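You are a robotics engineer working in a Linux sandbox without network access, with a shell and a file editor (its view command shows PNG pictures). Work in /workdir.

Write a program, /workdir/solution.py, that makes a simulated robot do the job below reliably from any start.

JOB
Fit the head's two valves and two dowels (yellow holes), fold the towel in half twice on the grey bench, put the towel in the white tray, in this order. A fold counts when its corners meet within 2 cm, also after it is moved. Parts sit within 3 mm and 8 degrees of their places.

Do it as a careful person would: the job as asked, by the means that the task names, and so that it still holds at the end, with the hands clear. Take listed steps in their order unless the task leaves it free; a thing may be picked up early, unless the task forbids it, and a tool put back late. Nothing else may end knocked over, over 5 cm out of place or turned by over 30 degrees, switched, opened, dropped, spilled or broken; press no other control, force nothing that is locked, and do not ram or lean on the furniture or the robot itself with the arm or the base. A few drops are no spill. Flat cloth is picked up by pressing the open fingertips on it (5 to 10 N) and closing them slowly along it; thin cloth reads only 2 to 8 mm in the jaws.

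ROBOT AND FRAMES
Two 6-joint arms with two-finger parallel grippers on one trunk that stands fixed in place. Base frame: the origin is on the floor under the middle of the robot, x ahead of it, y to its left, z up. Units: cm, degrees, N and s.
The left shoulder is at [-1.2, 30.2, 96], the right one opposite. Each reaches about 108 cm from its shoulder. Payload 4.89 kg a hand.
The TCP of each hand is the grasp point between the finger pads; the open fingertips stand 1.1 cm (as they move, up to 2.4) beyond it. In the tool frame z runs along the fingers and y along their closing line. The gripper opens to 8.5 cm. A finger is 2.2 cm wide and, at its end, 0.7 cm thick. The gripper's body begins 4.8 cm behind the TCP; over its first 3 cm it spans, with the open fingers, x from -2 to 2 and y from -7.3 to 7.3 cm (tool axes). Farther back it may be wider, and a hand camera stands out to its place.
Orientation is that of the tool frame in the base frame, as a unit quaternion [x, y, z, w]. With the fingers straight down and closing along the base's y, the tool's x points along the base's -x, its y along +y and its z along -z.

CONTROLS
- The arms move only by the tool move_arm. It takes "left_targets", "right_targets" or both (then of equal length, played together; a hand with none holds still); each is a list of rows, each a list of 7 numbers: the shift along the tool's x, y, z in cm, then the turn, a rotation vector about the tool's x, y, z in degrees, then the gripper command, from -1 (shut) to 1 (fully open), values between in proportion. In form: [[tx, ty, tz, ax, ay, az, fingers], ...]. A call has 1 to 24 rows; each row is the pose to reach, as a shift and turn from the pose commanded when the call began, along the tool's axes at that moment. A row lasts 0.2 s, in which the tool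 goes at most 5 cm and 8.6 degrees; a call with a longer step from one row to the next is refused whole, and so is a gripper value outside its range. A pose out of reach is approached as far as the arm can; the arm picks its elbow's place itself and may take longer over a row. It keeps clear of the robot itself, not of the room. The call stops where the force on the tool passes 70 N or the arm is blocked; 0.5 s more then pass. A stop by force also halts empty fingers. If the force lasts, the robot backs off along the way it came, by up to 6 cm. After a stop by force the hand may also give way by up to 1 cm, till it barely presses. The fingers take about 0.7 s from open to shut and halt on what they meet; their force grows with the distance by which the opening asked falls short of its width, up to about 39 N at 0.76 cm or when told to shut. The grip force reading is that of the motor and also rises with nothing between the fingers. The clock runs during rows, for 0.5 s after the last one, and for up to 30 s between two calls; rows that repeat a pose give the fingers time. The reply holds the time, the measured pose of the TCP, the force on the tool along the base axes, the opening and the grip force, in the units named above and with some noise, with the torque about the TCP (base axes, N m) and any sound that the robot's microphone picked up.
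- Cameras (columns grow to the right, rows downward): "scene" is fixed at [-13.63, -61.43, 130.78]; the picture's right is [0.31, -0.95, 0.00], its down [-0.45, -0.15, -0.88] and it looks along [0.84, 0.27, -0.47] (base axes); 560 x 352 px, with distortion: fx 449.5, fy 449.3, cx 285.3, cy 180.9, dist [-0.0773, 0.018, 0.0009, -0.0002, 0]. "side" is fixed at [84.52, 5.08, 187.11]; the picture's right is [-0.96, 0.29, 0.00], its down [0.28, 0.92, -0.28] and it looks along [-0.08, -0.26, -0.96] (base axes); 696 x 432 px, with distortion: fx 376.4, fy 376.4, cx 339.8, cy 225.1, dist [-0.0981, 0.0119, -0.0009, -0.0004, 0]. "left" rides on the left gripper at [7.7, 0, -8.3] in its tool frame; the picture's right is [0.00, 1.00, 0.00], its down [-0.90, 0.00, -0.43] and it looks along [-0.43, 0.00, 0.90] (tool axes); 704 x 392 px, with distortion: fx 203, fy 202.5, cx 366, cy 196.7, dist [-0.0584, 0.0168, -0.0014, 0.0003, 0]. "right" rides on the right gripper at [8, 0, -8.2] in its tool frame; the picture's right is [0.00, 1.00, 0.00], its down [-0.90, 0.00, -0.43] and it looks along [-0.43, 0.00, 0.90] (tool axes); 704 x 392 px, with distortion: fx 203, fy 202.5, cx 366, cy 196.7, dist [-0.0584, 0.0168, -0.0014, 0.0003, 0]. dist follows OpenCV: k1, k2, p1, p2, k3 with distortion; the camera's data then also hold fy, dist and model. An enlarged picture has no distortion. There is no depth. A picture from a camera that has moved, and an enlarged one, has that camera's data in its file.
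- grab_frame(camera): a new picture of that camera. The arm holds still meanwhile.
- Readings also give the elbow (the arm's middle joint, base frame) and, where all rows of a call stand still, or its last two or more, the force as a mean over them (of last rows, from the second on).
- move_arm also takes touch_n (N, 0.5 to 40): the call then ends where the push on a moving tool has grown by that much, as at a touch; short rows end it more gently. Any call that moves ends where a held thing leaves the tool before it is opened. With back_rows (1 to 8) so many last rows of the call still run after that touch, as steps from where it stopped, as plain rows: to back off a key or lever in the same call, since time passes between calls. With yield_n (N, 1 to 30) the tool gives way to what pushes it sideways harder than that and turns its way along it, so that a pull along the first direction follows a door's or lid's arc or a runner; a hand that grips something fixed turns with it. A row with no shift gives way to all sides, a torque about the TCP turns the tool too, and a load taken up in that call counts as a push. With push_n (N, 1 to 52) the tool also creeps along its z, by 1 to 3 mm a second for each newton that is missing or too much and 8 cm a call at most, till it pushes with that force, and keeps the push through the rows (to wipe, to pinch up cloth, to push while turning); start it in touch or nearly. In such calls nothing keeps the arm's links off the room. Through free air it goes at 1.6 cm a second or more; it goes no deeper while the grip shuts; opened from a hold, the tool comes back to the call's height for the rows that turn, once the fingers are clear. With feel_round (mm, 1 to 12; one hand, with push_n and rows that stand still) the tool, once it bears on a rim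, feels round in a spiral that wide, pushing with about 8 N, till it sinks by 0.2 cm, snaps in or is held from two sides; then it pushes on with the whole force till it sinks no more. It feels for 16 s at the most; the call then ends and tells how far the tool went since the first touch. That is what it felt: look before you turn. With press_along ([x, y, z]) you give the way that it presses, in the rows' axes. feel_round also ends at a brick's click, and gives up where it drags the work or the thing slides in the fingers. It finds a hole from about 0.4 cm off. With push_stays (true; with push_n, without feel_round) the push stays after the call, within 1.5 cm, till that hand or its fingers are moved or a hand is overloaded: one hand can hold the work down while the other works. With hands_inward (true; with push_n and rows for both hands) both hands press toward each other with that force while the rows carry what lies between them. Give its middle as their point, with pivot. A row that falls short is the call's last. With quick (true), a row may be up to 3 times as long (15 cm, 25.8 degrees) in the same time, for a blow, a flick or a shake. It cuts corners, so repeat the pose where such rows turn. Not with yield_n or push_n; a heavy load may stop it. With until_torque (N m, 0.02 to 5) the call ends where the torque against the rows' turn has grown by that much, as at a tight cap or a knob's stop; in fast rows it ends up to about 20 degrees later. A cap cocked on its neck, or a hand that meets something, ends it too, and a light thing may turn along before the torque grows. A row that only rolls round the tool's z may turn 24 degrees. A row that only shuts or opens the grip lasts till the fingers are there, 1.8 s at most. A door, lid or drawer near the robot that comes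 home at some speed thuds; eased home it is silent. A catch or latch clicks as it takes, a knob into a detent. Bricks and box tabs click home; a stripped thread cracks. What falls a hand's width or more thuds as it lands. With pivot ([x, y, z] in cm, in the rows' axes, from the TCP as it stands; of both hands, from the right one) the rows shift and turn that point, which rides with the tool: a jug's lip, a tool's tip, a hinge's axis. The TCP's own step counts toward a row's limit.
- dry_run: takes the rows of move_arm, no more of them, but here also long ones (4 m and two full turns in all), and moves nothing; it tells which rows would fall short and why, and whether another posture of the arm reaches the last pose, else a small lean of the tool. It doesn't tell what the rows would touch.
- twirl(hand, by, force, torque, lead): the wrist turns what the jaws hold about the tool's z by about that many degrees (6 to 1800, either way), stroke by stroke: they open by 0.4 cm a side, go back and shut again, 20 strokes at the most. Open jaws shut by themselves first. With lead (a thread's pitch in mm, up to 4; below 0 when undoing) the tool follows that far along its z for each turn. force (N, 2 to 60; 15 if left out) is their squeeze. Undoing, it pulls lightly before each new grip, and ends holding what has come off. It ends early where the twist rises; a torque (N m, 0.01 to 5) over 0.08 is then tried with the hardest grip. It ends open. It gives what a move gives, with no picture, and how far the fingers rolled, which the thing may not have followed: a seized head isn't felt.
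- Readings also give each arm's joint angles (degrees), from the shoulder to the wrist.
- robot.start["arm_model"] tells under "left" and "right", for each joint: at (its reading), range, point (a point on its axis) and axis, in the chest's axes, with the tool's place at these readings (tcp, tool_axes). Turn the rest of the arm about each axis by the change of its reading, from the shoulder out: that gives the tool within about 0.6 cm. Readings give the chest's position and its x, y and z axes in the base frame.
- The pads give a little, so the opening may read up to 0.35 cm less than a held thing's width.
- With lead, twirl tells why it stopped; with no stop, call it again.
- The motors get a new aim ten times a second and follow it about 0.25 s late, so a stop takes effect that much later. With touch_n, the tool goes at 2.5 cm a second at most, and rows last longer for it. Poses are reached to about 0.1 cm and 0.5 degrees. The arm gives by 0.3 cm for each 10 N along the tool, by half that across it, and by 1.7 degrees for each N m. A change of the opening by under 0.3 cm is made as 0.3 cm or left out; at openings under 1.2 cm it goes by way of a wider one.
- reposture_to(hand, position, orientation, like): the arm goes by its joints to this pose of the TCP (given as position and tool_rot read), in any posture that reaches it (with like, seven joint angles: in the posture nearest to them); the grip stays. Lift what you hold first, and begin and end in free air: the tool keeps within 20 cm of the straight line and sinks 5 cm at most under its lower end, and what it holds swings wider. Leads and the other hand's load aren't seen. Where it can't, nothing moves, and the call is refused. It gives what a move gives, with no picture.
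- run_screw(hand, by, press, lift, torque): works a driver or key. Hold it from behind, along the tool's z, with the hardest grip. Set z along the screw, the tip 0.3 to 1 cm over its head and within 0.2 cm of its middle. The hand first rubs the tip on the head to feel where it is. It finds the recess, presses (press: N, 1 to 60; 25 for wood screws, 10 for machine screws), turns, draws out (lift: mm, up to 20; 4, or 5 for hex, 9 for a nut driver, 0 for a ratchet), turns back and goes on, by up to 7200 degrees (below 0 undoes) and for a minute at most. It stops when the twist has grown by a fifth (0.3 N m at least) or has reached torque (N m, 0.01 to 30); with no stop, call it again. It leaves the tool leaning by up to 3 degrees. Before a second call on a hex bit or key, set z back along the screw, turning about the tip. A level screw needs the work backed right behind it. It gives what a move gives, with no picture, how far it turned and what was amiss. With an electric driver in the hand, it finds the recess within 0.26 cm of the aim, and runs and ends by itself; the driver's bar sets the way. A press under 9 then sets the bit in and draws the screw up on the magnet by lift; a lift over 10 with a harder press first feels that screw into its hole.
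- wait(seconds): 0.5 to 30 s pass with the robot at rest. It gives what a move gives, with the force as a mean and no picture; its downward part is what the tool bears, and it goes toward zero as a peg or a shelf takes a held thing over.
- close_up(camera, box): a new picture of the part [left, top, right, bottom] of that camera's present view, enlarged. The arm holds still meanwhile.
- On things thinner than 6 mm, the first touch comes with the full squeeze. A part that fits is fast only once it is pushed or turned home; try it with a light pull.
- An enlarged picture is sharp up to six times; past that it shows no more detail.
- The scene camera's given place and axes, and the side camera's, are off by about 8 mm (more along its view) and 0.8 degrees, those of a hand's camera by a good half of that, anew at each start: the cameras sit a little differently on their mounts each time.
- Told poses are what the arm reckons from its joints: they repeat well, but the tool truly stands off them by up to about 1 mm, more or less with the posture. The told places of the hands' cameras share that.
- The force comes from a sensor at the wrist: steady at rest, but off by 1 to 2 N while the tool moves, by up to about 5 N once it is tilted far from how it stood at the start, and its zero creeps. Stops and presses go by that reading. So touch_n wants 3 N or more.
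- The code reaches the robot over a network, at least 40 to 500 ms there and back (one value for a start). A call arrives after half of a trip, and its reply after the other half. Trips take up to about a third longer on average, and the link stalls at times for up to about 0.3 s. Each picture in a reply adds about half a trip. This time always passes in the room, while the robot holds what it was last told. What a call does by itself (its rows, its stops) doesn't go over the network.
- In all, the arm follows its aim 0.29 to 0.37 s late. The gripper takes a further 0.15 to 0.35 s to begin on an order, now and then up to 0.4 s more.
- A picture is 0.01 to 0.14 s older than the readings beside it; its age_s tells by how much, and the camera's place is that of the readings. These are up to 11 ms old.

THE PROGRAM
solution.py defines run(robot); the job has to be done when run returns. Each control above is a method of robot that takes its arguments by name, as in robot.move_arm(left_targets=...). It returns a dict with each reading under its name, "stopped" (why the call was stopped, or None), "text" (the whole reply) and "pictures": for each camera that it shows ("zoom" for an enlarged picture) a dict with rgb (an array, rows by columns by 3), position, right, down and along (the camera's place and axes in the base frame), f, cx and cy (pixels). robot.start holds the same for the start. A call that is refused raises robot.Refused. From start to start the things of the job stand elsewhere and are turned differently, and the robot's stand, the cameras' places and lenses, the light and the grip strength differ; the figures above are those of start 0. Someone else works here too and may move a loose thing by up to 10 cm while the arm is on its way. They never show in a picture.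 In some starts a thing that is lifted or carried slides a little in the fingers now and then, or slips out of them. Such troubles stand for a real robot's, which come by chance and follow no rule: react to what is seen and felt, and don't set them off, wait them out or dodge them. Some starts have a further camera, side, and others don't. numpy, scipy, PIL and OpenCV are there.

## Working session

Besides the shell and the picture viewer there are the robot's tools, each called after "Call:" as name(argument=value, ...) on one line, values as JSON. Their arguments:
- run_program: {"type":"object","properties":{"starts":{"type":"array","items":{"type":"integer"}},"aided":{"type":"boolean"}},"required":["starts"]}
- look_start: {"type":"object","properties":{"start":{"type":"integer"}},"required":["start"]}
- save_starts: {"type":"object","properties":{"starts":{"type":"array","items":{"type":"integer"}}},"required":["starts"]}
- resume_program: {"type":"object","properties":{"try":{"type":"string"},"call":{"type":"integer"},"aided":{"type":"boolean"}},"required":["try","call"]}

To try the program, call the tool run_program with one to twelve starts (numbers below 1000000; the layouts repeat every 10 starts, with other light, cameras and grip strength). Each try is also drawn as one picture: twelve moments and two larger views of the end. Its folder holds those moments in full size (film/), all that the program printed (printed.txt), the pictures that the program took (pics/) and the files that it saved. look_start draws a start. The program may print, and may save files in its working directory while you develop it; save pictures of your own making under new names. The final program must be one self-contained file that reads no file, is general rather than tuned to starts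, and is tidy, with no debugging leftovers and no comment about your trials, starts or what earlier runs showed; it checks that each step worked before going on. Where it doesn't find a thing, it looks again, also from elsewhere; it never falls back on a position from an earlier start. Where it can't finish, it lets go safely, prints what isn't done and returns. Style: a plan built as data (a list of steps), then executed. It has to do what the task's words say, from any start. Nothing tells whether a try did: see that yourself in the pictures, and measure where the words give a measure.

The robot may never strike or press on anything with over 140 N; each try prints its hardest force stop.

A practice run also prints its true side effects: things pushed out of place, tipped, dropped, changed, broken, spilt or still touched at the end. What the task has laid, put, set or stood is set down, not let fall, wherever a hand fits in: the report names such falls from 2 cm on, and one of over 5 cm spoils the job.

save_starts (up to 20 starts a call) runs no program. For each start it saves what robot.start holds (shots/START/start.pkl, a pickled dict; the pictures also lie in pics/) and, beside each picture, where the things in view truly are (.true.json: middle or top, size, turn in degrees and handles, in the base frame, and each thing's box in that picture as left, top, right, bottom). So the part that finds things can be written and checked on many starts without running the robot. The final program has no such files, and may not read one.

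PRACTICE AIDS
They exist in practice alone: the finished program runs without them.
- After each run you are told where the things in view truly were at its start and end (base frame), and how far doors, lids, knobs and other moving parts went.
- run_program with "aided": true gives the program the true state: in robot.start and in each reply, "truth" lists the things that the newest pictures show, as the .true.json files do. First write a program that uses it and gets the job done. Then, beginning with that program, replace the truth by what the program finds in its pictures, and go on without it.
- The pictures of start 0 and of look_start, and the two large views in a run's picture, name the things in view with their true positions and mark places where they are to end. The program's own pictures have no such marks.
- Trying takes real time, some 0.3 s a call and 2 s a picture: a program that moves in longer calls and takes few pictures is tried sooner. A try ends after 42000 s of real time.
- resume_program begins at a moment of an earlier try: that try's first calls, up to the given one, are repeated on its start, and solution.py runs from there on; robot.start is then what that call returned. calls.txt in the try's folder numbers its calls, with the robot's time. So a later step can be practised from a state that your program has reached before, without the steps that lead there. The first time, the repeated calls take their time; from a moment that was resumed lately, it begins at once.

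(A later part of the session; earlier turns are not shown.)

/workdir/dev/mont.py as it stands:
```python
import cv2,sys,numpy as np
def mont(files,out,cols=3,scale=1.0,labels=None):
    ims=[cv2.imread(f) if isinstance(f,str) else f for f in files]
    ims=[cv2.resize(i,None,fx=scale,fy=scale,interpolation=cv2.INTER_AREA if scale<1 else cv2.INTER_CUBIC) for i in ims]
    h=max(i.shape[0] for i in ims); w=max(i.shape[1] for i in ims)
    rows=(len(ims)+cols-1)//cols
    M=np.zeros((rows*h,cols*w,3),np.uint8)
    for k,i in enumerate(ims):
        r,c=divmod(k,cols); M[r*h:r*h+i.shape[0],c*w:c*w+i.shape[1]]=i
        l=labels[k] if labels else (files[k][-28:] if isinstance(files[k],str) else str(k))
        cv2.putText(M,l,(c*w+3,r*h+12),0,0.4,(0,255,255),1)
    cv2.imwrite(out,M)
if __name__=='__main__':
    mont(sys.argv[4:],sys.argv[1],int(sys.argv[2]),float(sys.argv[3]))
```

```bash
cd /workdir && cat src/40_rig.py src/30_view.py; cat build.sh dev/res.sh dev/e42.py dev/lg.sh dev/show.py dev/crop.py dev/common.py dev/dbg.py
```

```text
# ---------------------------------------------------------------- the robot

HUBS = {LEFT: (62.0, 5.0), RIGHT: (62.0, -42.0)}
CAREFUL_BELOW = 86.0


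def finger_outlines(opening):
    """Corner sets, in tool axes from the shut fingertips, of what a hand's camera sees of it."""
    end, gap = -tip_retreat(opening), opening / 2
    parts = [list(itertools.product((-2.2, 2.2), (-4.2, 4.2), (-7.0, -9.5)))]
    for side in (-1, 1):
        pad = [(gap - 0.15, end + 0.2), (gap + 0.9, end + 0.2), (gap + 1.5, end - 0.6),
               (gap + 1.6, end - 4.2), (gap - 0.15, end - 4.2)]
        links = [(gap - 0.2, end - 3.7), (gap + 3.3, end - 4.2), (7.3, -9.0), (0.8, -9.0)]
        parts.append([(x, side * y, z) for x in (-1.3, 1.3) for y, z in pad])
        parts.append([(x, side * y, z) for x in (-2.1, 2.1) for y, z in links])
    return [np.array(part, float) for part in parts]


def exposure(poses):
    """How long a way takes, weighted by how far a load would fall and how near to the bench's front edge."""
    path = np.vstack([between(a, b, 4.0, 8.0) for a, b in zip(poses, poses[1:])])
    height, inside = path[:, 2] - BENCH, path[:, 0] - BENCH_LOW[0]
    return np.sum(0.02 * height + 1 / (1 + np.exp((inside - 3 - 0.6 * height) / 3)))


def low_ways(start, goal):
    """Ways that keep low till they are well over the bench."""
    for ahead, aside, lift, rise in itertools.product((0, 6, 12, 20), (-4, 0, 4, 10, 20), (0, 3.5), (0, 6, 12)):
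        inland = shifted(start, (ahead, aside, lift))
        top = max(inland[2] + rise, goal[2])
        for shares, short in itertools.product(((0, 0), (0, 1), (0.12, 0.12), (0.5, 0.7), (1, 1)), (0.0, 0.3)):
            low, high = start[3:] + np.outer(shares, (goal - start)[3:])
            yield [shifted(start, lift * UP), np.r_[inland[:3], low], np.r_[inland[:2], top, high],
                   np.r_[goal[:2] + short * (inland - goal)[:2], top, goal[3:]], goal]


class Rig:
    """The robot's controls in terms of poses in the base frame."""

    def __init__(self, robot):
        self.robot, self.state = robot, robot.start
        chest = np.array(robot.start["chest position"], float)
        self.arms = {hand: Arm(robot.start["arm_model"][hand], chest) for hand in (LEFT, RIGHT)}
        self.asked = {hand: self.opening(hand) for hand in self.arms}
        self.mounts = {hand: np.zeros(6) for hand in self.arms}
        self.obstacles = {}

    def call(self, control, **arguments):
        reply = getattr(self.robot, control)(**arguments)
        if "left_position" in reply and "right_position" in reply:
            self.state = reply
        return reply

    def tool(self, hand):
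        axes = Rotation.from_quat(self.state[hand + "_tool_rot"]).as_matrix()
        return np.array(self.state[hand + "_position"], float), axes

    def pose(self, hand):
        tcp, axes = self.tool(hand)
        return self.arms[hand].unwound(pose_from(tcp + TIP * axes[:, 2], axes))

    def opening(self, hand):
        return float(self.state[hand + "_opening"])

    def force(self, hand):
        return np.array(self.state[hand + "_contact_force"], float)

    def row(self, hand, pose, opening):
        tcp, axes = self.tool(hand)
        goal = axes_of(pose)
        shift = axes.T @ (pose[:3] - TIP * goal[:, 2] - tcp)
        fingers = np.clip(2 * opening / FULL_OPENING - 1, -1, 1)
        return [round(float(v), 4) for v in (*shift, *turn_of(axes.T @ goal), fingers)]

    def play(self, paths, openings=None, **options):
        """Runs through one pose a row, for one hand or both. Tells why it stopped early, or None."""
        count = len(next(iter(paths.values())))
        calls = -(-count // 22)
        for part in np.array_split(np.arange(count), calls):
            targets = {}
            for hand, path in paths.items():
                widths = (openings or {}).get(hand, [self.asked[hand]] * count)
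                targets[hand + "_targets"] = [self.row(hand, path[k], widths[k]) for k in part]
                self.asked[hand] = widths[part[-1]]
            reply = self.call("move_arm", **targets, **options)
            stopped = reply["stopped"] or next((key for key in reply if "out of reach" in key), None)
            if stopped:
                return stopped
        return None

    def path(self, hand, poses, step=4.0, angle=8.0):
        stations = [self.pose(hand)] + [self.arms[hand].unwound(pose) for pose in poses]
        return np.vstack([between(a, b, step, angle) for a, b in zip(stations, stations[1:])])

    def move(self, hand, *poses, step=4.0, angle=8.0, **options):
        """Goes straight from pose to pose."""
        return self.play({hand: self.path(hand, poses, step, angle)}, **options)

    def move_both(self, goals, step=3.0, angle=8.0, **options):
        """Takes the hands through their lists of poses in step with each other."""
        paths = {hand: [self.pose(hand)] for hand in goals}
        for poses in zip(*goals.values()):
            ends = {hand: self.arms[hand].unwound(pose) for hand, pose in zip(goals, poses)}
            count = max(len(between(paths[hand][-1], ends[hand], step, angle)) for hand in goals)
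            for hand, path in paths.items():
                path.extend(np.linspace(path[-1], ends[hand], count + 1)[1:])
        return self.play({hand: path[1:] for hand, path in paths.items()}, **options)

    def shift(self, hand, by, **options):
        return self.move(hand, shifted(self.pose(hand), np.asarray(by, float)), **options)

    def grip(self, hand, opening, rows=1, **options):
        """Sets the opening in so many even steps and tells what it then reads."""
        widths = [*np.linspace(self.opening(hand), opening, rows + 1)[1:], opening]
        self.play({hand: [self.pose(hand)] * len(widths)}, {hand: widths}, **options)
        return self.opening(hand)

    def stand(self, hand, rows, **options):
        return self.play({hand: [self.pose(hand)] * rows}, **options)

    def surroundings(self, hand, without=()):
        """All that this hand and its arm keep clear of, the other arm included."""
        things = [thing for name, thing in self.obstacles.items() if name not in without]
        other = LEFT if hand == RIGHT else RIGHT
        spheres = self.arms[other].spheres(self.pose(other), self.opening(other))
        if spheres is not None and other not in without:
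            things.append(Spheres(spheres + [0, 0, 0, 0.5]))
        return things

    def clearance(self, hand, pose, opening, without=()):
        arm = self.arms[hand]
        return arm.clearance(arm.unwound(pose), opening, self.surroundings(hand, without))

    def route(self, hand, goal, opening):
        """Of some simple ways to the goal that keep clear of everything, the shortest or the safest for a load."""
        arm, things = self.arms[hand], self.surroundings(hand)
        start, goal = self.pose(hand), arm.unwound(goal)
        margins = [min(arm.clearance(pose, opening, things) - 0.2, 2.0) for pose in (start, goal)]
        if margins[1] < -0.2:
            raise Setback(f"the {hand} hand has no room at {np.round(goal[:3])}")

        @functools.cache
        def is_clear(a, b):
            for pose in between(np.array(a), np.array(b), 2.0, 6.0)[::-1]:
                needed = min(2.0, *(margin + 0.1 * length(pose[:2] - end[:2])
                                    for margin, end in zip(margins, (start, goal))))
                if arm.clearance(pose, opening, things) < needed:
                    return False
            return True

        def withdrawn(pose, rise, inward=0.0, leaning=1.0):
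            return make_pose([*(pose[:2] + inward * (HUBS[hand] - pose[:2])), pose[2] + rise],
                             leaning * pose[3:5], pose[5])

        ways = [[goal]]
        for manner in itertools.product((0, 5, 12, 22), (0.0, 0.25, 0.6, 1.0, (1.0, 0.0)), (1.0, 0.0)):
            first, last = withdrawn(start, *manner), withdrawn(goal, *manner)
            ways += [[first, goal], [last, goal], [(first + last) / 2, goal], [first, last, goal]]
            ways.append([withdrawn(start, manner[0]), first, last, withdrawn(goal, manner[0]), goal])
        ways.sort(key=lambda way: sum(length(b[:3] - a[:3]) + 1 for a, b in zip([start] + way, way)))
        if len(arm.load):
            ways = sorted([*ways, *low_ways(start, goal)], key=lambda way: exposure([start, *way]))
        for way in ways:
            if all(is_clear(tuple(a), tuple(b)) for a, b in zip([start] + way, way)):
                return way
        raise Setback(f"the {hand} hand has no clear way to {np.round(goal[:3])}")

    def travel(self, hand, goal, opening=None):
        """Goes to a pose through free air, feeling its way where it comes down among the things on the bench."""
        path = self.path(hand, self.route(hand, goal, max(self.opening(hand), opening or 0.0)))
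        if opening is not None:
            self.asked[hand] = opening
        free = 1 + max(np.flatnonzero((path[:, 2] > CAREFUL_BELOW) | (path[:, 0] < BENCH_LOW[0])), default=len(path))
        stopped = self.play({hand: path[:free]})
        if not stopped and free < len(path):
            stopped = self.play({hand: path[free:]}, touch_n=12)
        if stopped or length(self.pose(hand)[:3] - goal[:3]) > 1.0:
            raise Setback(f"the {hand} hand did not arrive ({stopped or 'out of reach'})")

    def view(self, camera, picture):
        hidden = []
        for hand, arm in self.arms.items():
            pose, opening = self.pose(hand), self.opening(hand)
            spheres = arm.spheres(pose, opening)
            if hand == camera:
                hidden += [pose[:3] + part @ axes_of(pose).T for part in finger_outlines(opening)]
            elif spheres is not None:
                hidden += [sphere[:3] + 0.85 * sphere[3] * CUBE for sphere in spheres]
        return View(picture, self.mounts.get(camera, np.zeros(6)), hidden)

    def look(self, camera):
        return self.view(camera, self.call("grab_frame", camera=camera)["pictures"][camera])

    def lens(self, hand, pose):
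        """The view, without a new picture, that a hand's camera has at a pose."""
        start, picture = self.robot.start, dict(self.robot.start["pictures"][hand])
        axes = axes_of(pose)
        change = axes @ Rotation.from_quat(start[hand + "_tool_rot"]).as_matrix().T
        offset = np.subtract(picture["position"], start[hand + "_position"])
        picture.update({k: change @ picture[k] for k in ("right", "down", "along")})
        picture["position"] = pose[:3] - TIP * axes[:, 2] + change @ offset
        return View(picture, self.mounts[hand])

    def share_seen(self, hand, pose, points):
        """The share of the points that a hand's camera sees at a pose, past its fingers and their load."""
        load = np.vstack([sphere[:3] + sphere[3] * CUBE for sphere in self.arms[hand].load])
        lens = self.lens(hand, pose)
        lens.hidden = [pose[:3] + part @ axes_of(pose).T for part in [load, *finger_outlines(self.opening(hand))]]
        return lens.sample(lens.open_part(), points).mean()

    def zoom(self, hand, place, radius):
        """An enlarged picture of what lies within the radius of a place."""
        lens = self.lens(hand, self.pose(hand))
        pixels = lens.project(place + radius * np.vstack([lens.axes.T, -lens.axes.T]))
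        size = np.array(lens.rgb.shape[1::-1])
        low = np.clip(pixels.min(axis=0), 0, size - 40)
        high = np.clip(pixels.max(axis=0), low + 40, size)
        reply = self.call("close_up", camera=hand, box=[int(v) for v in (*low, *high)])
        return self.view(hand, reply["pictures"]["zoom"])

    def facing(self, hand, place, distance, lean, yaw, off_axis=(0.0, 0.0)):
        """The pose at which a hand's camera has the place at this distance and off its axis."""
        lens = self.lens(hand, make_pose((0, 0, 0), lean, yaw))
        return make_pose(place - lens.place - distance * lens.axes @ unit([*off_axis, 1.0]), lean, yaw)

    def inspect(self, hand, points, distance, wish, unlike=(), rise=0.25):
        """An enlarged picture of the points, from where they are in sight along about the wished way."""
        place = points.mean(axis=0)
        choices = []
        for lean_x, lean_y, yaw in itertools.product(range(-15, 46, 10), range(-35, 36, 10), range(-120, 121, 30)):
            pose = self.facing(hand, place, distance, (lean_x, lean_y), yaw, (0.0, -rise))
            eye = self.lens(hand, pose).place
            way = unit(place - eye)
            sight = points[:, None] - np.arange(1.5, 13, 0.8)[:, None] * way
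            hidden = np.any([thing.distance(sight) < 0.1 for thing in self.obstacles.values()
                             if isinstance(thing, Box)], axis=(0, 2)).mean()
            alike = sum(max(0.0, 0.5 - length(way - unit(place - view.place))) for view in unlike)
            effort = 0.002 * length(pose[3:] - self.pose(hand)[3:])
            choices.append((length(way - unit(wish)) + 2 * hidden + 2 * alike + effort, pose))
        self.travel(hand, self.first_free(hand, choices, self.opening(hand), 1.2))
        return self.zoom(hand, place, np.linalg.norm(points - place, axis=1).max() + 1.5)

    def first_free(self, hand, choices, opening, room):
        """Of pairs of cost and pose, the cheapest pose that has this much room."""
        for _, pose in sorted(choices, key=lambda choice: choice[0]):
            if self.clearance(hand, pose, opening) > room:
                return pose
        raise Setback(f"the {hand} hand has no room")


# ---------------------------------------------------------------- pictures

class View:
    """A picture with its camera; mount is the camera's shift and turn from its told place."""

    def __init__(self, picture, mount=np.zeros(6), hidden=()):
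        self.picture, self.hidden = picture, hidden
        self.rgb = np.asarray(picture["rgb"])
        left, _, right = np.linalg.svd(np.array([picture[k] for k in ("right", "down", "along")]).T)
        self.place = np.asarray(picture["position"]) + left @ right @ mount[:3]
        self.axes = left @ right @ turn(mount[3:])
        self.focal = np.array([picture["f"], picture.get("fy") or picture["f"]])
        self.centre = np.array([picture["cx"], picture["cy"]])
        self.dist = np.zeros(5) if picture.get("dist") is None else np.asarray(picture["dist"], float)

    def project(self, points):
        local = (np.asarray(points, float) - self.place) @ self.axes
        depth = np.maximum(local[..., 2], 1e-3)
        x, y = np.clip(local[..., 0] / depth, -9, 9), np.clip(local[..., 1] / depth, -9, 9)
        k1, k2, p1, p2, k3 = self.dist
        r2 = x * x + y * y
        radial = 1 + r2 * (k1 + r2 * (k2 + r2 * k3))
        bent = [x * radial + 2 * p1 * x * y + p2 * (r2 + 2 * x * x),
                y * radial + p1 * (r2 + 2 * y * y) + 2 * p2 * x * y]
        return np.stack(bent, axis=-1) * self.focal + self.centre

    def rays(self, pixels):
        plain = (np.asarray(pixels, float).reshape(-1, 1, 2) - self.centre) / self.focal
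        plain = cv2.undistortPoints(plain, np.eye(3), self.dist)[:, 0]
        return at_height(plain, 1.0) @ self.axes.T

    def on_level(self, pixels, z):
        rays = self.rays(pixels)
        return self.place + rays * ((z - self.place[2]) / rays[:, 2:])

    def sample(self, image, points):
        """The image's values where the points show; zero outside of it."""
        pixels = self.project(points).astype(np.float32)
        grid = pixels.reshape(-1, pixels.shape[-2], 2)
        values = cv2.remap(image, grid[..., 0], grid[..., 1], cv2.INTER_LINEAR)
        return values.reshape(pixels.shape[:-1] + image.shape[2:])

    def smooth(self, sigma):
        return cv2.GaussianBlur(self.rgb.astype(np.float32), (0, 0), sigma)

    def open_part(self):
        """An image that is 1 where the robot is not in the way."""
        mask = np.ones(self.rgb.shape[:2], np.float32)
        for corners in self.hidden:
            if ((corners - self.place) @ self.axes[:, 2]).min() > 0.3:
                pixels = np.clip(self.project(corners), -5000, 5000).astype(np.int32)
                cv2.fillConvexPoly(mask, cv2.convexHull(pixels), 0.0)
        return mask


class Chart:
    """A level grid of places, rows along x and columns along y, with scale cells per cm."""

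    def __init__(self, low, high, scale):
        self.low, self.scale = np.asarray(low[:2], float), scale
        xs, ys = (np.arange(low[k], high[k], 1 / scale) for k in (0, 1))
        self.places = np.stack(np.meshgrid(xs, ys, indexing="ij"), axis=-1)

    def draw(self, view, image, z):
        return view.sample(image, at_height(self.places, z))

    def place(self, cells):
        """The places of cells that are given as (column, row)."""
        return self.low + np.asarray(cells, float)[..., ::-1] / self.scale

    def cell(self, places):
        return ((np.asarray(places, float)[..., :2] - self.low) * self.scale)[..., ::-1]


#!/bin/sh
# build.sh        -> final program;  build.sh eN -> experiment with hooks
cd /workdir
if [ -z "$1" ]; then cat src/*.py > solution.py; else cat src/*.py dev/dbg.py dev/common.py dev/$1.py > solution.py; fi
python3 -m py_compile solution.py
#!/bin/sh
# res.sh FOLDS FACING TRIES   (resume with free hands)
cd /workdir; ./build.sh e42; echo "FOLDS,FACING,TRIES=$1,$2,($3,)" >> solution.py; tail -1 solution.py
# resume with free hands, finding everything anew: append FOLDS,FACING,TRIES
def run(robot):
    rig=setup(robot); rig.obstacles={}; scene=Scene(rig)
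    rig.travel(LEFT,REST[LEFT]); scene.survey()
    rig.obstacles.pop('towel')
    scene.folds,scene.facing,scene.spreads=FOLDS,FACING,0
    look_at_towel(scene,find_heap(scene.views).middle)
    plan=few(PLAN[8:],*TRIES); first=0 if FOLDS is None else FOLDS+1
    def skip(k):
        act=plan[k].action; n=[0]
        def f(scene):
            n[0]+=1
            if n[0]>1: act(scene)
        return plan[k]._replace(action=f,tries=plan[k].tries+1)
    execute(scene,[skip(k) if k<first else plan[k] for k in range(len(plan))])
#!/bin/sh
# lg.sh RUN [pattern]
for d in /workdir/runs/$1*; do echo "== $(basename $d)"; grep -E "${2:-TOWEL|hem|pull|tips|SETBACK|corners|pinched|packet|tray \[|refound|no room|   \[}" $d/log.txt | tr -d "[]'" | sed 's/, /,/g' | cut -c1-${W:-170}; done
import sys; sys.path.insert(0,'/workdir/dev')
from lib import *
# show.py cols scale run:n,n,n run:n ...   (n=all for all)
ims=[];labs=[]
if os.path.exists('/tmp/m.png'): os.remove('/tmp/m.png')
for a in sys.argv[3:]:
    run,ns=a.split(':')
    vs=views(run)
    for n in (vs if ns=='all' else [vs[int(k)] if int(k)<0 else int(k) for k in ns.split(',')]):
        im=bgr(load(run,n))
        if os.environ.get('G'): im=(255*(im/255.)**float(os.environ['G'])).astype(np.uint8)
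        ims.append(im); labs.append(f'{run}:{n}')
mont(ims,'/tmp/m.png',int(sys.argv[1]),float(sys.argv[2]),labs)
import sys; sys.path.insert(0,'/workdir/dev')
from lib import *
# crop.py cols radius_cm run:n,n@x,y ...
ims=[];labs=[]
if os.path.exists('/tmp/m.png'): os.remove('/tmp/m.png')
for a in sys.argv[3:]:
    a,p=a.split('@'); run,ns=a.split(':'); p=np.array([*map(float,p.split(',')),74.])[:3]
    for n in ns.split(','):
        v=load(run,int(n)); c=v.project(p); r=float(sys.argv[2])*v.focal[0]/length(p-v.place)
        d=v.project(p+[1,0,0])-c; M=cv2.getRotationMatrix2D((float(c[0]),float(c[1])),bearing(d)+90,170/r); M[:,2]+=170-c
        im=cv2.warpAffine(bgr(v),M,(340,340),flags=cv2.INTER_CUBIC)
        ims.append((255*(im/255.)**0.7).astype(np.uint8)); labs.append(f'{run}:{n}')
mont(ims,'/tmp/m.png',int(sys.argv[1]),1.0,labs)
def setup(robot):
    if 'arm_model' not in robot.start: robot.start['arm_model']=ARM_MODEL
    for h in (LEFT,RIGHT):
        if h not in robot.start['pictures']:
            robot.start['pictures'][h]=robot.grab_frame(camera=h)['pictures'][h]
    rig=Rig(robot); rig.truth=robot.start.get('truth')
    rig.obstacles=dict(bench=Box.spanning((57.4,-74.5,0),(109.6,16.8,73)),wall=Box.spanning((-50,-100,0),(130,-75,250)),back=Box.spanning((110,-100,0),(130,100,250)),shelf=Box.spanning((69.7,20,0),(115,120,200)))
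    if rig.truth:
        for t in tru(rig,'scraped cylinder head'): rig.obstacles['head']=Box(t['centre'],t['size'],t['yaw'])
    return rig
def towel(rig):
    t=tru(rig,'towel')[0]; P('towel',t['own_corners'],t['lies_open'],t['top_z']); return np.array(t['own_corners'])
def st(rig,h,tag=''):
    s=rig.state; P(tag,rig.ncall,s['time_s'],rig.pose(h),'F',s[h+'_contact_force'],'o',s[h+'_opening'],s[h+'_grasp_force'])

CAL={0: ([[64.062, -35.73, 83.03], [72.681, -38.622, 83.03]], [-0.143, 0.962, -0.144, -0.114, -0.356, -0.351]), 1: ([[74.197, -46.166, 83.03], [65.973, -42.316, 83.03]], [-0.022, 0.096, 0.791, -0.256, -0.267, -0.042]), 2: ([[70.937, -39.364, 83.03], [66.62, -47.353, 83.03]], [-0.303, 0.71, 0.055, -0.205, -0.049, -0.112]), 3: ([[68.963, -42.487, 83.03], [74.094, -34.994, 83.03]], [0.09, -0.14, 0.493, 0.308, -0.506, -0.135]), 4: ([[73.585, -36.205, 83.03], [65.752, -31.612, 83.03]], [0.16, 0.105, 0.301, 0.064, -0.177, 0.379]), 5: ([[70.53, -51.306, 83.03], [77.957, -46.083, 83.03]], [0.345, 0.2, -0.629, 0.633, 0.497, 0.209]), 6: ([[72.07, -47.807, 83.03], [68.8, -39.336, 83.03]], [0.378, 0.096, 0.672, -0.199, -0.027, 0.675]), 7: ([[74.956, -37.355, 83.03], [65.883, -37.639, 83.03]], [-0.321, -0.287, 0.39, 0.106, -0.907, -0.317]), 8: ([[66.763, -39.344, 83.03], [74.051, -44.759, 83.03]], [-0.245, 0.313, -0.518, -0.243, -0.011, -0.103]), 9: ([[73.898, -42.679, 83.03], [64.926, -44.059, 83.03]], [0.099, 0.178, -0.251, 0.074, -0.067, 0.145])}
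def resumed(robot,n=3):
    rig=setup(robot); rig.obstacles={}
    for h in (LEFT,RIGHT):
        if rig.opening(h)<1.5: rig.asked[h]=0.0
    scene=Scene(rig); rig.mounts[RIGHT]=np.array(CAL[n][1]); scene.note_head(Head(np.array(CAL[n][0])))
    return rig,scene
def tw(rig,tag=''):
    t=tru(rig,'towel')[0]; C=np.array(t['own_corners']); L('  TOWEL',tag,C,t['lies_open'],t['top_z']); return C
def peek(rig,tag,at,r=14,cams=('scene',)):
    for c in cams:
        if c in (LEFT,RIGHT): rig.look(c); continue
        if c not in PEEK: PEEK[c]=rig.look(c)
        p=PEEK[c].project(np.array(at,float)); k=r*PEEK[c].focal[0]/length(at-PEEK[c].place)
        rig.view(c,rig.call('close_up',camera=c,box=[max(0,int(v)) for v in (*(p-[k*1.4,k]),*(p+[k*1.4,k]))])['pictures']['zoom'])
    return tw(rig,tag)
PEEK={}
def HOOK(tag):
    rig=RIGS[-1]
    if tag in ('before','look','down'): rig.look(LEFT); rig.look(RIGHT); C=tw(rig,tag)
    else: rig.look('scene'); C=tw(rig,tag)
    return dict(zip((RIGHT,LEFT),sorted(C[np.argsort(C[:,2])[:2]],key=lambda c:c[1])))
def corners(rig,o):
    tw(rig); cs=o.corners(); note('corners',None,[(c.tip[:2].round(1).tolist(),round(c.inward),float(c.reach)) for c in cs]); return cs

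def trace(e):
    import traceback
    return '' if isinstance(e,Setback) else ''.join(traceback.format_tb(e.__traceback__)[-3:])
def tw(rig,tag=''):
    t=tru(rig,'towel')
    if not t: return
    t=t[0]; C=np.array(t['own_corners']); d=np.linalg.norm(C[:,None]-C,axis=2).max()
    L('  TOWEL',tag,C,t['lies_open'],t['top_z'],*(['SPREAD',d] if d<9 else [])); return C
def HOOK(tag):
    rig=RIGS[-1]
    if rig.truth: rig.look('scene'); tw(rig,tag)
def few(plan,*tries): return [s._replace(tries=t) for s,t in zip(plan,tries)]
TRAYS={0: (96.5, -58.4, -89.0), 1: (96.6, -51.7, -88.0), 2: (95.7, -53.8, -90.0), 3: (95.7, -53.8, -90.0), 4: (96.7, -55.9, -91.0), 5: (95.9, -47.5, -90.0), 6: (94.6, -52.8, -91.0), 7: (97.1, -55.2, -90.0), 8: (96.8, -51.6, -92.0), 9: (96.1, -48.6, -89.0)}
# ---- development hooks
import pickle, time
ARM_MODEL={'left': {'at': [31.33, 24.16, 0.0, 69.09, 93.24, 90.09, 31.34], 'range': [[-170.0, 170.0], [-95.0, 112.0], [0.0, 0.0], [2.0, 164.0], [-66.0, 273.0], [-170.0, 170.0], [-175.0, 175.0]], 'point': [[6.0, 42.0, 0.0], [-1.18, 30.21, 0.0], [-1.18, 30.21, 0.0], [20.5, 32.36, 38.78], [53.93, 12.01, 36.55], [47.32, 1.16, 36.55], [55.87, -4.03, 26.55]], 'axis': [[0.0, 0.0, -1.0], [0.52, 0.8542, 0.0], [0.0, 0.0, 0.0], [0.52, 0.8542, 0.0], [-0.52, -0.8542, 0.0], [0.8542, -0.52, -0.0003], [-0.0006, -0.0015, 1.0]], 'slides': [False, False, False, False, False, False, False], 'tcp': [55.88, -4.01, 12.34], 'tool_axes': [[-1.0, -0.0001, -0.0006], [-0.0001, 1.0, 0.0015], [0.0006, 0.0015, -1.0]]}, 'right': {'at': [-38.17, -15.92, 0.0, 119.69, 103.8, 89.96, -38.13], 'range': [[-170.0, 170.0], [-95.0, 112.0], [0.0, 0.0], [2.0, 164.0], [-66.0, 273.0], [-170.0, 170.0], [-175.0, 175.0]], 'point': [[6.0, -42.0, 0.0], [14.53, -31.15, 0.0], [14.53, -31.15, 0.0], [-2.73, -34.25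, 40.87], [27.2, -57.78, 31.54], [35.05, -47.79, 31.54], [42.92, -53.97, 21.55]], 'axis': [[0.0, 0.0, 1.0], [0.618, 0.7862, 0.0], [0.0, 0.0, 0.0], [0.618, 0.7862, 0.0], [-0.618, -0.7862, 0.0], [-0.7862, 0.618, -0.0006], [0.0009, 0.0001, -1.0]], 'slides': [False, False, False, False, False, False, False], 'tcp': [42.93, -53.97, 7.34], 'tool_axes': [[-1.0, 0.0007, -0.0009], [0.0007, 1.0, 0.0001], [0.0009, 0.0001, -1.0]]}}
def P(*a): print(*[np.round(x,2).tolist() if isinstance(x,(np.ndarray,float,np.floating)) else x for x in a],flush=True)
def tru(rig,name):
    return [t for t in (rig.truth or []) if t['name']==name]
_call=Rig.call
def _c(self,control,**k):
    r=_call(self,control,**k)
    if r.get('truth'): self.truth=r['truth']
    self.ncall=getattr(self,'ncall',0)+1
    known=('stopped','text','truth','pictures','time_s','chest position','chest axes')
    extra={a:b for a,b in r.items() if a not in known and not a.startswith(('left_','right_')) and 'joints allow' not in a and not a.startswith('stopped')}
    if control=='move_arm' and (extra or (r['stopped'] and 'as much as was asked' not in r['stopped'])): L('   [%d]'%self.ncall,str(r['stopped'])[:110],str(extra)[:200])
    return r
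Rig.call=_c; Rig.truth=None
_view=Rig.view
def _v(self,camera,picture):
    v=_view(self,camera,picture)
    p={a:b for a,b in picture.items() if a!='rgb'}
    pickle.dump(dict(picture=p,mount=self.mounts.get(camera,np.zeros(6)),hidden=v.hidden,truth=self.truth,camera=camera,poses={h:self.pose(h) for h in self.arms},openings={h:self.opening(h) for h in self.arms}),open('v%03d.pkl'%self.ncall,'wb'))
    return v
Rig.view=_v
RIGS=[]
_init=Rig.__init__
def _i(self,robot):
    _init(self,robot); RIGS.append(self); self.truth=robot.start.get('truth')
Rig.__init__=_i
LOG=open('log.txt','w')
def _r(x):
    if isinstance(x,(np.ndarray,float,np.floating)): return np.round(x,2).tolist()
    if isinstance(x,dict): return {k:_r(v) for k,v in x.items()}
    if isinstance(x,(list,tuple)): return [_r(v) for v in x]
    return x
def L(*a): print(*[_r(x) for x in a],file=LOG,flush=True)
def note(tag,part=None,*a):
    rig=RIGS[-1]; extra=[]
    if isinstance(part,Part):
        extra=[part.kind.name]
        ts=[t for t in rig.truth or [] if 'lapped' in t['name'] or 'dowel' in t['name']]
        if ts:
            t=min(ts,key=lambda t:length(part.middle-t['centre'])); extra+=['<',t['name'][:5],part.middle-t['centre'],'tilt',t['tilt'],round(angle_between(part.axis,-UP)),'>']
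        else: extra+=[part.middle]
    elif part is not None: extra=[part]
    L(getattr(rig,'ncall',0),'%.0fs'%rig.state['time_s'],tag,*extra,*a)
```

```bash
cd /workdir && ls runs/067_start46 runs/067_start46/pics | head -150 | tr '\n' ' '; cat dev/e33.py; cat dev/lib.py; nproc; free -g
```

```text
runs/067_start46: calls.txt film film.png log.txt pics printed.txt solution.py v003.pkl v005.pkl v007.pkl v009.pkl v011.pkl v013.pkl v015.pkl v017.pkl v019.pkl v021.pkl v023.pkl v025.pkl v027.pkl v028.pkl v030.pkl v033.pkl v034.pkl v037.pkl v041.pkl v045.pkl v050.pkl v053.pkl v054.pkl v056.pkl v058.pkl v061.pkl v065.pkl v067.pkl v068.pkl v077.pkl v078.pkl v086.pkl v087.pkl v089.pkl v091.pkl v093.pkl v095.pkl v097.pkl v099.pkl v100.pkl v102.pkl v105.pkl v106.pkl v108.pkl v110.pkl v113.pkl v117.pkl v120.pkl v125.pkl v128.pkl v129.pkl v131.pkl v135.pkl v137.pkl v138.pkl v147.pkl v148.pkl v156.pkl v157.pkl v159.pkl v161.pkl v163.pkl v165.pkl v167.pkl v169.pkl v170.pkl v172.pkl v174.pkl v175.pkl v177.pkl v179.pkl v182.pkl v186.pkl v188.pkl v189.pkl v200.pkl v201.pkl v215.pkl v216.pkl v225.pkl v226.pkl v228.pkl v230.pkl v232.pkl v234.pkl v236.pkl v238.pkl v239.pkl v241.pkl v243.pkl v244.pkl v246.pkl v248.pkl v251.pkl v255.pkl v257.pkl v258.pkl v268.pkl v269.pkl v271.pkl v272.pkl v281.pkl v282.pkl v285.pkl v287.pkl v289.pkl v291.pkl v293.pkl v295.pkl v296.pkl v298.pkl v300.pkl v302.pkl v307.pkl v316.pkl v319.pkl v321.pkl v323.pkl v325.pkl v327.pkl v335.pkl v337.pkl v339.pkl v347.pkl v357.pkl v360.pkl v367.pkl v369.pkl v371.pkl v377.pkl v387.pkl v390.pkl v397.pkl v399.pkl v401.pkl v407.pkl v441.pkl v444.pkl v446.pkl v448.pkl v455.pkl v457.pkl def run(robot):
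    scene=Scene(Rig(robot)); scene.rig.travel(LEFT,REST[LEFT]); scene.survey()
    L('CAL',scene.head.holes,scene.rig.mounts[RIGHT],scene.rig.obstacles['tray'].middle,scene.rig.obstacles['tray'].yaw)
    look_at_towel(scene,scene.rig.obstacles['towel'].middle)
    execute(scene,few(PLAN[8:],4,1,1,1))
import glob,pickle,sys,os
for f in sorted(glob.glob('/workdir/src/*.py')): exec(compile(open(f).read(),f,'exec'))
def note(*a): print(*a)
from mont import mont
np.set_printoptions(precision=2,suppress=True,linewidth=160)
class Fake:
    def __init__(s,n): s.start=pickle.load(open(f'/workdir/shots/{n}/start.pkl','rb'))
def load(run,n,mount=None):
    run=glob.glob(f'/workdir/runs/{run}*')[0] if not os.path.isdir(str(run)) else run
    d=pickle.load(open(f'{run}/v{n:03d}.pkl','rb'))
    vs=sorted(glob.glob(f'{run}/v[0-9]*.pkl'),key=lambda f:int(f.split('/v')[-1][:-4])); ps=sorted([f for f in glob.glob(f'{run}/pics/*.png')],key=lambda f:int(os.path.basename(f).split('_')[0]))
    f=ps[len(ps)-len(vs)+vs.index(f'{run}/v{n:03d}.pkl')]
    d['picture']['rgb']=cv2.imread(f)[:,:,::-1].copy()
    v=View(d['picture'],d['mount'] if mount is None else mount,d['hidden']); v.d=d
    return v
def bgr(v): return np.ascontiguousarray(v.rgb[:,:,::-1])
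def views(run):
    run=glob.glob(f'/workdir/runs/{run}*')[0]
    return sorted(int(f.split('/v')[-1][:-4]) for f in glob.glob(f'{run}/v[0-9]*.pkl'))
2
               total        used        free      shared  buff/cache   available
Mem:               3           0           3           0           0           3
Swap:              0           0           0
```

```bash
cd /workdir && W=200 dev/lg.sh 067_start46 "TOWEL|SETBACK|corners|pinched|spots|pull" | tail -60; G=0.7 python3 dev/show.py 3 0.55 067_start46:298,300,302,335,337,339,367,369,371,397,399,401
```

```text
== 067_start46
  TOWEL  75.7,-16.2,73.1,83.9,-20.7,75.8,84.2,-5.9,73.1,63.2,-5.2,73.1 0.29 79.2
302 671s spots {right: 82.5,-5.7,73.2,-89.15,left: 66.57,-6.5,73.2,210.23} {right: 82.5,-5.7,73.2,0.0,-0.0,90.85,left: 66.57,-6.5,73.2,21.6,12.59,30.23}
310 701s pinched right,73.26,-1.3,-0.4,7.6,0.2 left,73.55,0.3,-2.1,7.6,0.24
315 717s pull 17.85
  TOWEL hanging 67.4,-0.9,76.5,63.7,-18.2,78.1,65.6,-18.1,107.0,66.7,1.9,112.6 0.1 114.0
  TOWEL  59.3,0.1,73.1,60.9,-20.8,73.2,69.6,-17.7,97.8,70.5,1.8,103.3 0.22 105.1
  TOWEL  62.2,-0.2,73.1,62.2,-21.3,73.1,71.1,-17.8,99.3,72.1,1.8,104.8 0.19 106.5
  TOWEL  66.1,-0.8,73.1,67.6,-20.4,73.1,73.0,-17.8,100.9,73.6,1.8,106.3 0.14 108.0
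  TOWEL  67.8,-0.5,73.1,70.7,-17.8,73.4,74.4,-17.8,102.3,75.1,1.8,108.4 0.13 109.6
  TOWEL  75.8,0.4,73.2,73.3,-18.0,74.9,76.2,-17.9,103.9,76.5,1.9,109.9 0.1 110.9
  TOWEL  77.2,0.1,73.1,77.0,-19.8,73.1,79.3,-18.1,73.7,88.8,-1.4,73.1 0.22 79.7
339 769s SETBACK Setback(the towel does not lie open) 
340 772s spots {right: 75.5,-16.7,73.2,181.25,left: 85.06,-2.48,73.2,65.67} {right: 75.5,-16.7,73.2,12.82,7.78,31.25,left: 85.06,-2.48,73.2,12.19,8.75,-144.33}
350 817s pinched right,73.53,0.2,-0.5,8.0,0.35 left,73.44,-0.1,-0.7,6.1,0.15
356 836s pull 23.2
  TOWEL hanging 66.3,-0.2,79.4,59.5,-23.9,83.8,64.7,-21.2,107.5,66.4,4.5,108.7 0.1 114.4
  TOWEL  66.9,-0.9,73.1,63.2,-22.1,74.6,68.2,-21.8,98.6,70.9,4.2,99.8 0.11 105.4
  TOWEL  66.9,-0.8,73.1,68.3,-23.6,73.8,80.3,-22.0,73.1,86.5,3.1,73.1 0.33 79.2
371 873s SETBACK Setback(the towel does not lie open) 
372 876s spots {right: 71.27,-22.89,73.2,-99.25,left: 70.09,-2.69,73.2,100.43} {right: 71.27,-22.89,73.2,-0.0,-0.0,80.75,left: 70.09,-2.69,73.2,-0.9,4.92,-79.57}
381 914s pinched right,73.19,-1.1,-0.9,6.1,0.24 left,73.28,-1.2,1.4,8.3,0.2
386 929s pull 21.66
  TOWEL hanging 65.3,3.8,112.4,64.1,-19.9,111.8,74.3,-18.4,79.0,66.8,3.5,75.7 0.09 113.9
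  TOWEL  69.2,3.7,103.4,67.9,-19.6,102.9,64.6,-22.7,73.4,59.5,3.9,73.4 0.25 104.9
  TOWEL  78.8,2.7,73.2,79.1,-17.4,74.2,65.2,-23.2,73.6,59.6,3.9,73.4 0.57 76.1
401 966s corners 0.57 88.2,4.16,-131,23.5,59.51,3.87,-44,20.75,80.09,-21.19,62,3.75,65.11,-23.04,74,2.0,89.56,-18.15,144,2.0
401 966s SETBACK Setback("the towels near edge does not lie flat") 
402 969s spots {right: 86.12,1.19,73.2,4.33,left: 61.85,1.11,73.2,180.77} {right: 86.12,1.19,73.2,4.99,0.38,184.33,left: 61.85,1.11,73.2,10.0,0.13,0.77}
411 1005s pinched right,73.33,-1.0,-0.7,6.7,0.24 left,73.31,0.5,-1.3,6.3,0.24
415 1019s pull 27.51
424 1040s pull 27.51
436 1065s pull 25.8
440 1076s pull 27.84
  TOWEL hanging 67.8,-27.3,111.3,57.9,-12.5,97.9,61.0,3.8,89.1,66.4,7.0,112.2 0.15 114.3
  TOWEL  71.8,-27.2,102.2,62.0,-12.8,88.5,64.5,3.6,80.1,70.6,6.7,103.3 0.15 105.2
  TOWEL  73.3,-27.2,103.6,63.5,-12.7,90.0,66.0,3.7,81.7,72.1,6.8,104.9 0.15 106.7
  TOWEL  74.7,-27.1,105.0,64.9,-12.6,91.5,67.7,3.8,83.1,73.6,6.8,106.5 0.15 108.2
  TOWEL  84.8,-26.8,73.1,72.3,-13.0,73.1,74.1,4.0,73.1,85.2,6.7,73.7 0.26 78.0
459 1120s SETBACK Setback(the towel does not lie open) 
```

View /tmp/m.png

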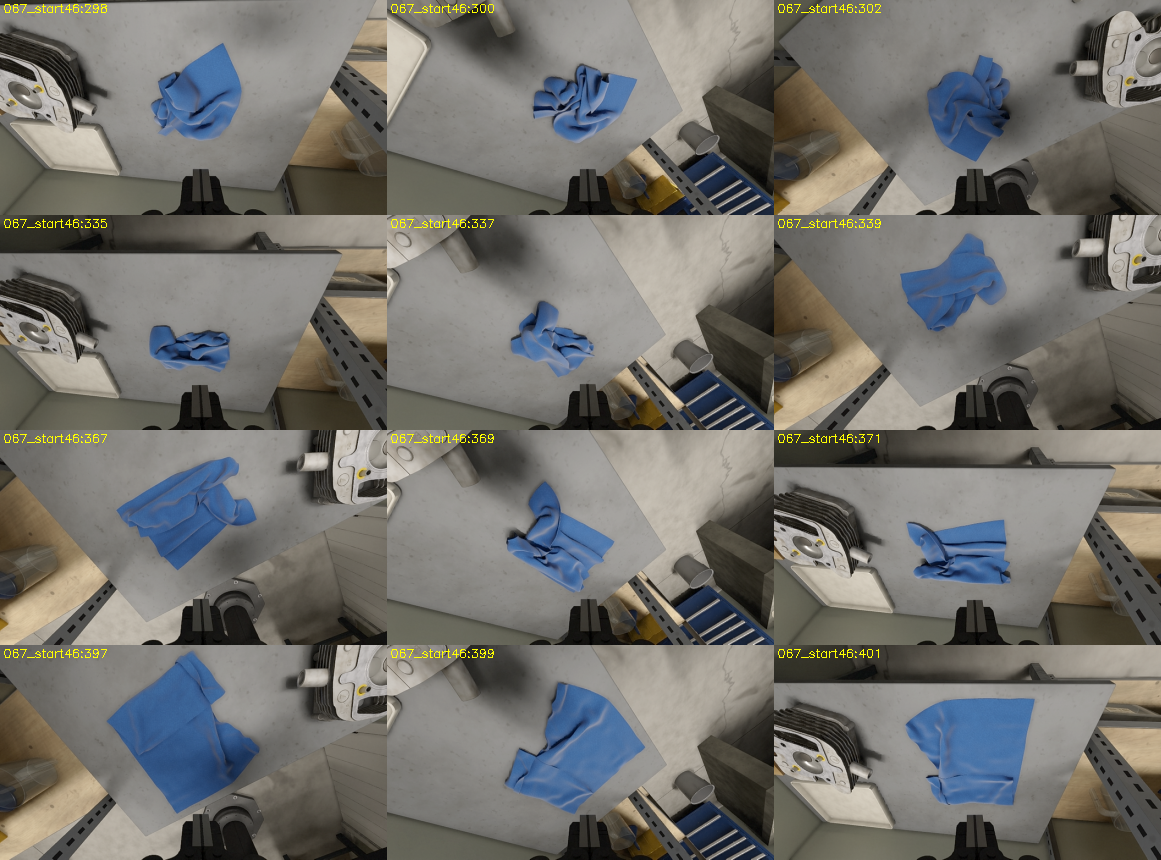

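```bash
cd /workdir && W=200 dev/lg.sh 067_start46 "hem" | tail -60; W=220 dev/lg.sh 067_start49 "TOWEL|SETBACK|corners|pinched|spots|pull|hem" | tail -60; G=0.7 python3 dev/show.py 3 0.55 067_start46:316,319,321,323,325,327,357,360,387,390,441,444
```

```text
== 067_start46
319 727s hem 50.72,-27.8,73.2
321 730s hem 50.8,-31.48,73.2
323 732s hem 54.3,-31.19,73.2
325 735s hem 55.09,-32.84,73.2
327 738s hem 55.93,-35.98,73.2
360 845s hem 63.14,-21.37,73.2
390 938s hem 59.42,-3.88,73.2
444 1085s hem 56.18,-10.66,73.2
446 1088s hem 57.18,-10.26,73.2
448 1090s hem 58.18,-9.94,73.2
== 067_start49
15 22s SETBACK Setback(the views of the yellow holes disagree) 
  TOWEL  78.3,-9.4,73.1,84.6,-16.0,75.9,92.5,-3.9,73.1,70.6,5.3,73.1 0.31 79.3
287 535s spots {right: 89.39,-4.58,73.2,-113.07,left: 72.86,2.51,73.2,181.63} {right: 89.39,-4.58,73.2,1.96,4.6,66.93,left: 72.86,2.51,73.2,14.99,0.43,1.63}
296 568s pinched right,73.09,-0.6,-0.7,7.3,0.12 left,73.39,-0.3,0.4,9.1,0.36
300 581s SETBACK Setback(the right hand has lost the towel) 
  TOWEL hanging 65.7,-2.1,85.6,72.1,-11.5,76.1,65.6,-14.3,97.1,66.3,-6.6,121.1 0.12 123.3
307 597s hem 58.94,-19.83,73.2
  TOWEL  69.9,-4.2,76.4,69.0,-10.3,73.2,70.0,-14.4,88.1,70.4,-6.6,112.0 0.12 114.3
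  TOWEL  73.4,-1.1,73.1,69.0,-10.3,73.1,82.7,-13.0,73.7,78.6,-7.5,76.9 0.23 80.8
331 640s spots {right: 87.04,-9.01,73.2,-89.44,left: 71.42,-3.49,73.2,123.18} {right: 87.04,-9.01,73.2,-0.2,20.0,90.56,left: 71.42,-3.49,73.2,-0.0,0.0,-56.82}
340 675s pinched right,73.57,0.7,-0.3,7.1,0.36 left,73.37,-0.7,0.7,7.8,0.36
346 693s pull 25.95
  TOWEL hanging 65.5,5.7,110.7,62.3,2.3,90.6,66.1,-24.9,102.0,59.0,-19.5,109.8 0.18 116.8
350 701s hem 49.3,-2.61,73.2
  TOWEL  69.8,5.5,101.8,65.3,2.2,81.6,70.3,-24.6,93.0,63.0,-19.5,100.6 0.18 107.8
352 703s hem 49.3,-2.46,73.2
  TOWEL  71.3,5.6,103.4,67.5,2.3,83.0,71.8,-24.8,94.6,64.5,-19.6,102.1 0.18 109.3
354 705s hem 49.3,-1.77,73.2
  TOWEL  72.8,5.4,104.8,69.2,2.2,84.3,73.3,-24.9,96.0,66.0,-19.6,103.6 0.18 110.7
356 707s hem 49.3,-1.23,73.2
  TOWEL  74.5,5.5,106.3,70.9,2.1,85.8,74.7,-24.9,97.6,67.5,-19.6,105.1 0.18 112.3
358 709s hem 49.3,-0.87,73.2
  TOWEL  76.0,5.7,108.0,72.3,2.2,87.4,76.1,-24.8,99.1,69.0,-19.6,106.6 0.17 113.8
  TOWEL  81.6,6.0,73.1,74.8,4.1,73.1,78.2,-26.1,73.1,73.9,-18.4,73.7 0.26 78.3
370 736s SETBACK Setback(the towel does not lie open) 
371 738s spots {right: 77.17,-20.42,73.2,221.58,left: 77.75,2.66,73.2,93.58} {right: 77.17,-20.42,73.2,7.48,6.64,41.58,left: 77.75,2.66,73.2,-1.25,19.96,-86.42}
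380 772s pinched right,73.4,-1.4,-0.9,6.8,0.4 left,73.77,0.6,0.8,6.3,0.36
385 787s pull 26.86
  TOWEL hanging 64.5,4.2,98.8,64.6,2.4,99.3,62.9,-26.8,99.2,64.0,-22.0,111.2 0.15 114.5
389 795s hem 58.42,-22.16,73.2
  TOWEL  68.5,4.5,89.9,67.8,2.8,90.1,66.8,-26.5,90.2,68.1,-21.8,102.1 0.15 105.4
  TOWEL  82.0,5.2,74.4,78.7,3.8,73.1,78.1,-25.6,73.1,75.9,-20.0,74.3 0.25 78.0
400 820s SETBACK Setback(the towel does not lie open) 
401 822s spots {right: 80.49,-10.15,73.2,-97.02,left: 83.75,3.35,73.2,-3.7} {right: 80.49,-10.15,73.2,3.67,29.77,82.98,left: 83.75,3.35,73.2,31.38,15.51,-153.7}
410 856s pinched right,73.84,-0.9,-1.3,7.3,0.28 left,73.97,1.1,-2.0,9.3,0.36
417 873s pull 14.78
  TOWEL hanging 64.5,0.2,104.9,61.0,-4.2,96.9,64.2,-20.2,90.1,63.3,-22.4,109.7 0.13 115.2
421 881s hem 56.43,-18.22,73.2
  TOWEL  68.6,0.2,95.7,65.6,-2.8,87.6,67.2,-20.4,81.1,67.3,-22.5,100.6 0.13 106.0
423 883s hem 57.71,-17.25,73.2
  TOWEL  70.0,0.1,97.2,67.3,-2.8,89.1,69.5,-20.4,82.4,68.9,-22.5,102.1 0.12 107.5
425 885s hem 58.68,-16.78,73.2
  TOWEL  71.7,0.2,98.6,69.2,-3.0,90.3,70.8,-20.3,84.0,70.4,-22.5,103.6 0.12 109.0
  TOWEL  80.4,-1.1,73.1,77.4,-4.2,73.2,77.6,-20.3,73.1,76.8,-22.2,77.7 0.18 80.7
436 909s SETBACK Setback(the towel does not lie open) 
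```

View /tmp/m.png

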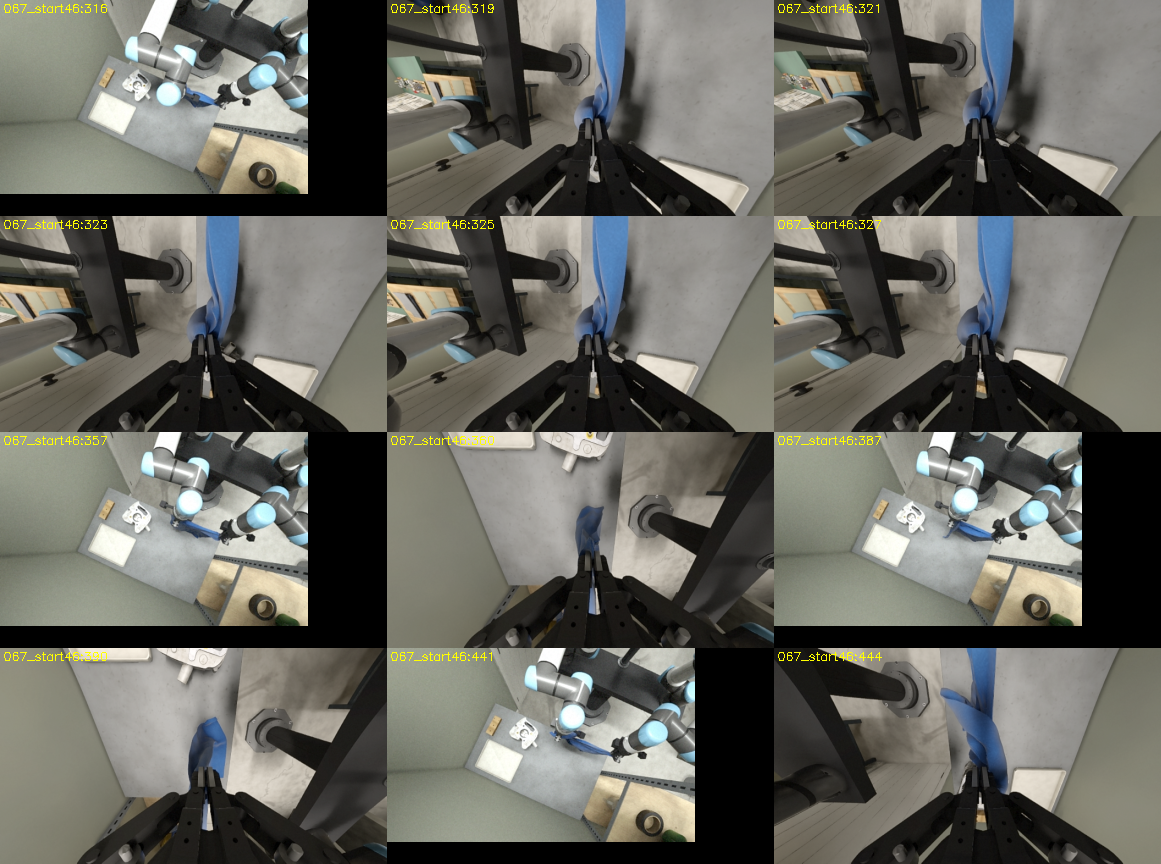

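```bash
cd /workdir && for d in runs/04[89]* runs/05* runs/06*; do n=$(grep -c "STEP spread" $d/log.txt 2>/dev/null); [ "$n" != 0 ] && echo -n "$(basename $d):$n/$(grep -c 'STEP fold the towel in half$' $d/log.txt) "; done; echo; ls runs/067_start49 | grep pkl | tail -28 | tr '\n' ' '; python3 dev/crop.py 4 20 067_start49:283,285,287@80,-6 067_start49:327,329,331@78,-8 067_start49:366,368,370@78,-9 067_start49:396,398,400@78,-9
```

```text
048_start1:2/1 048_start4:3/0 048_start7:2/1 049_start2:1/1 049_start4:4/0 050_start4:2/0 051_start4:1/1 053_start33:4/2 053_start40:1/1 053_start41:1/1 055_start43:1/1 055_start44:3/2 055_start45:1/1 062_start44:1/1 063_start44:1/1 067_start46:4/0 067_start47:3/1 067_start49:4/0 
v325.pkl v327.pkl v329.pkl v331.pkl v336.pkl v347.pkl v350.pkl v352.pkl v354.pkl v356.pkl v358.pkl v366.pkl v368.pkl v370.pkl v376.pkl v386.pkl v389.pkl v396.pkl v398.pkl v400.pkl v406.pkl v418.pkl v421.pkl v423.pkl v425.pkl v432.pkl v434.pkl v436.pkl 
```

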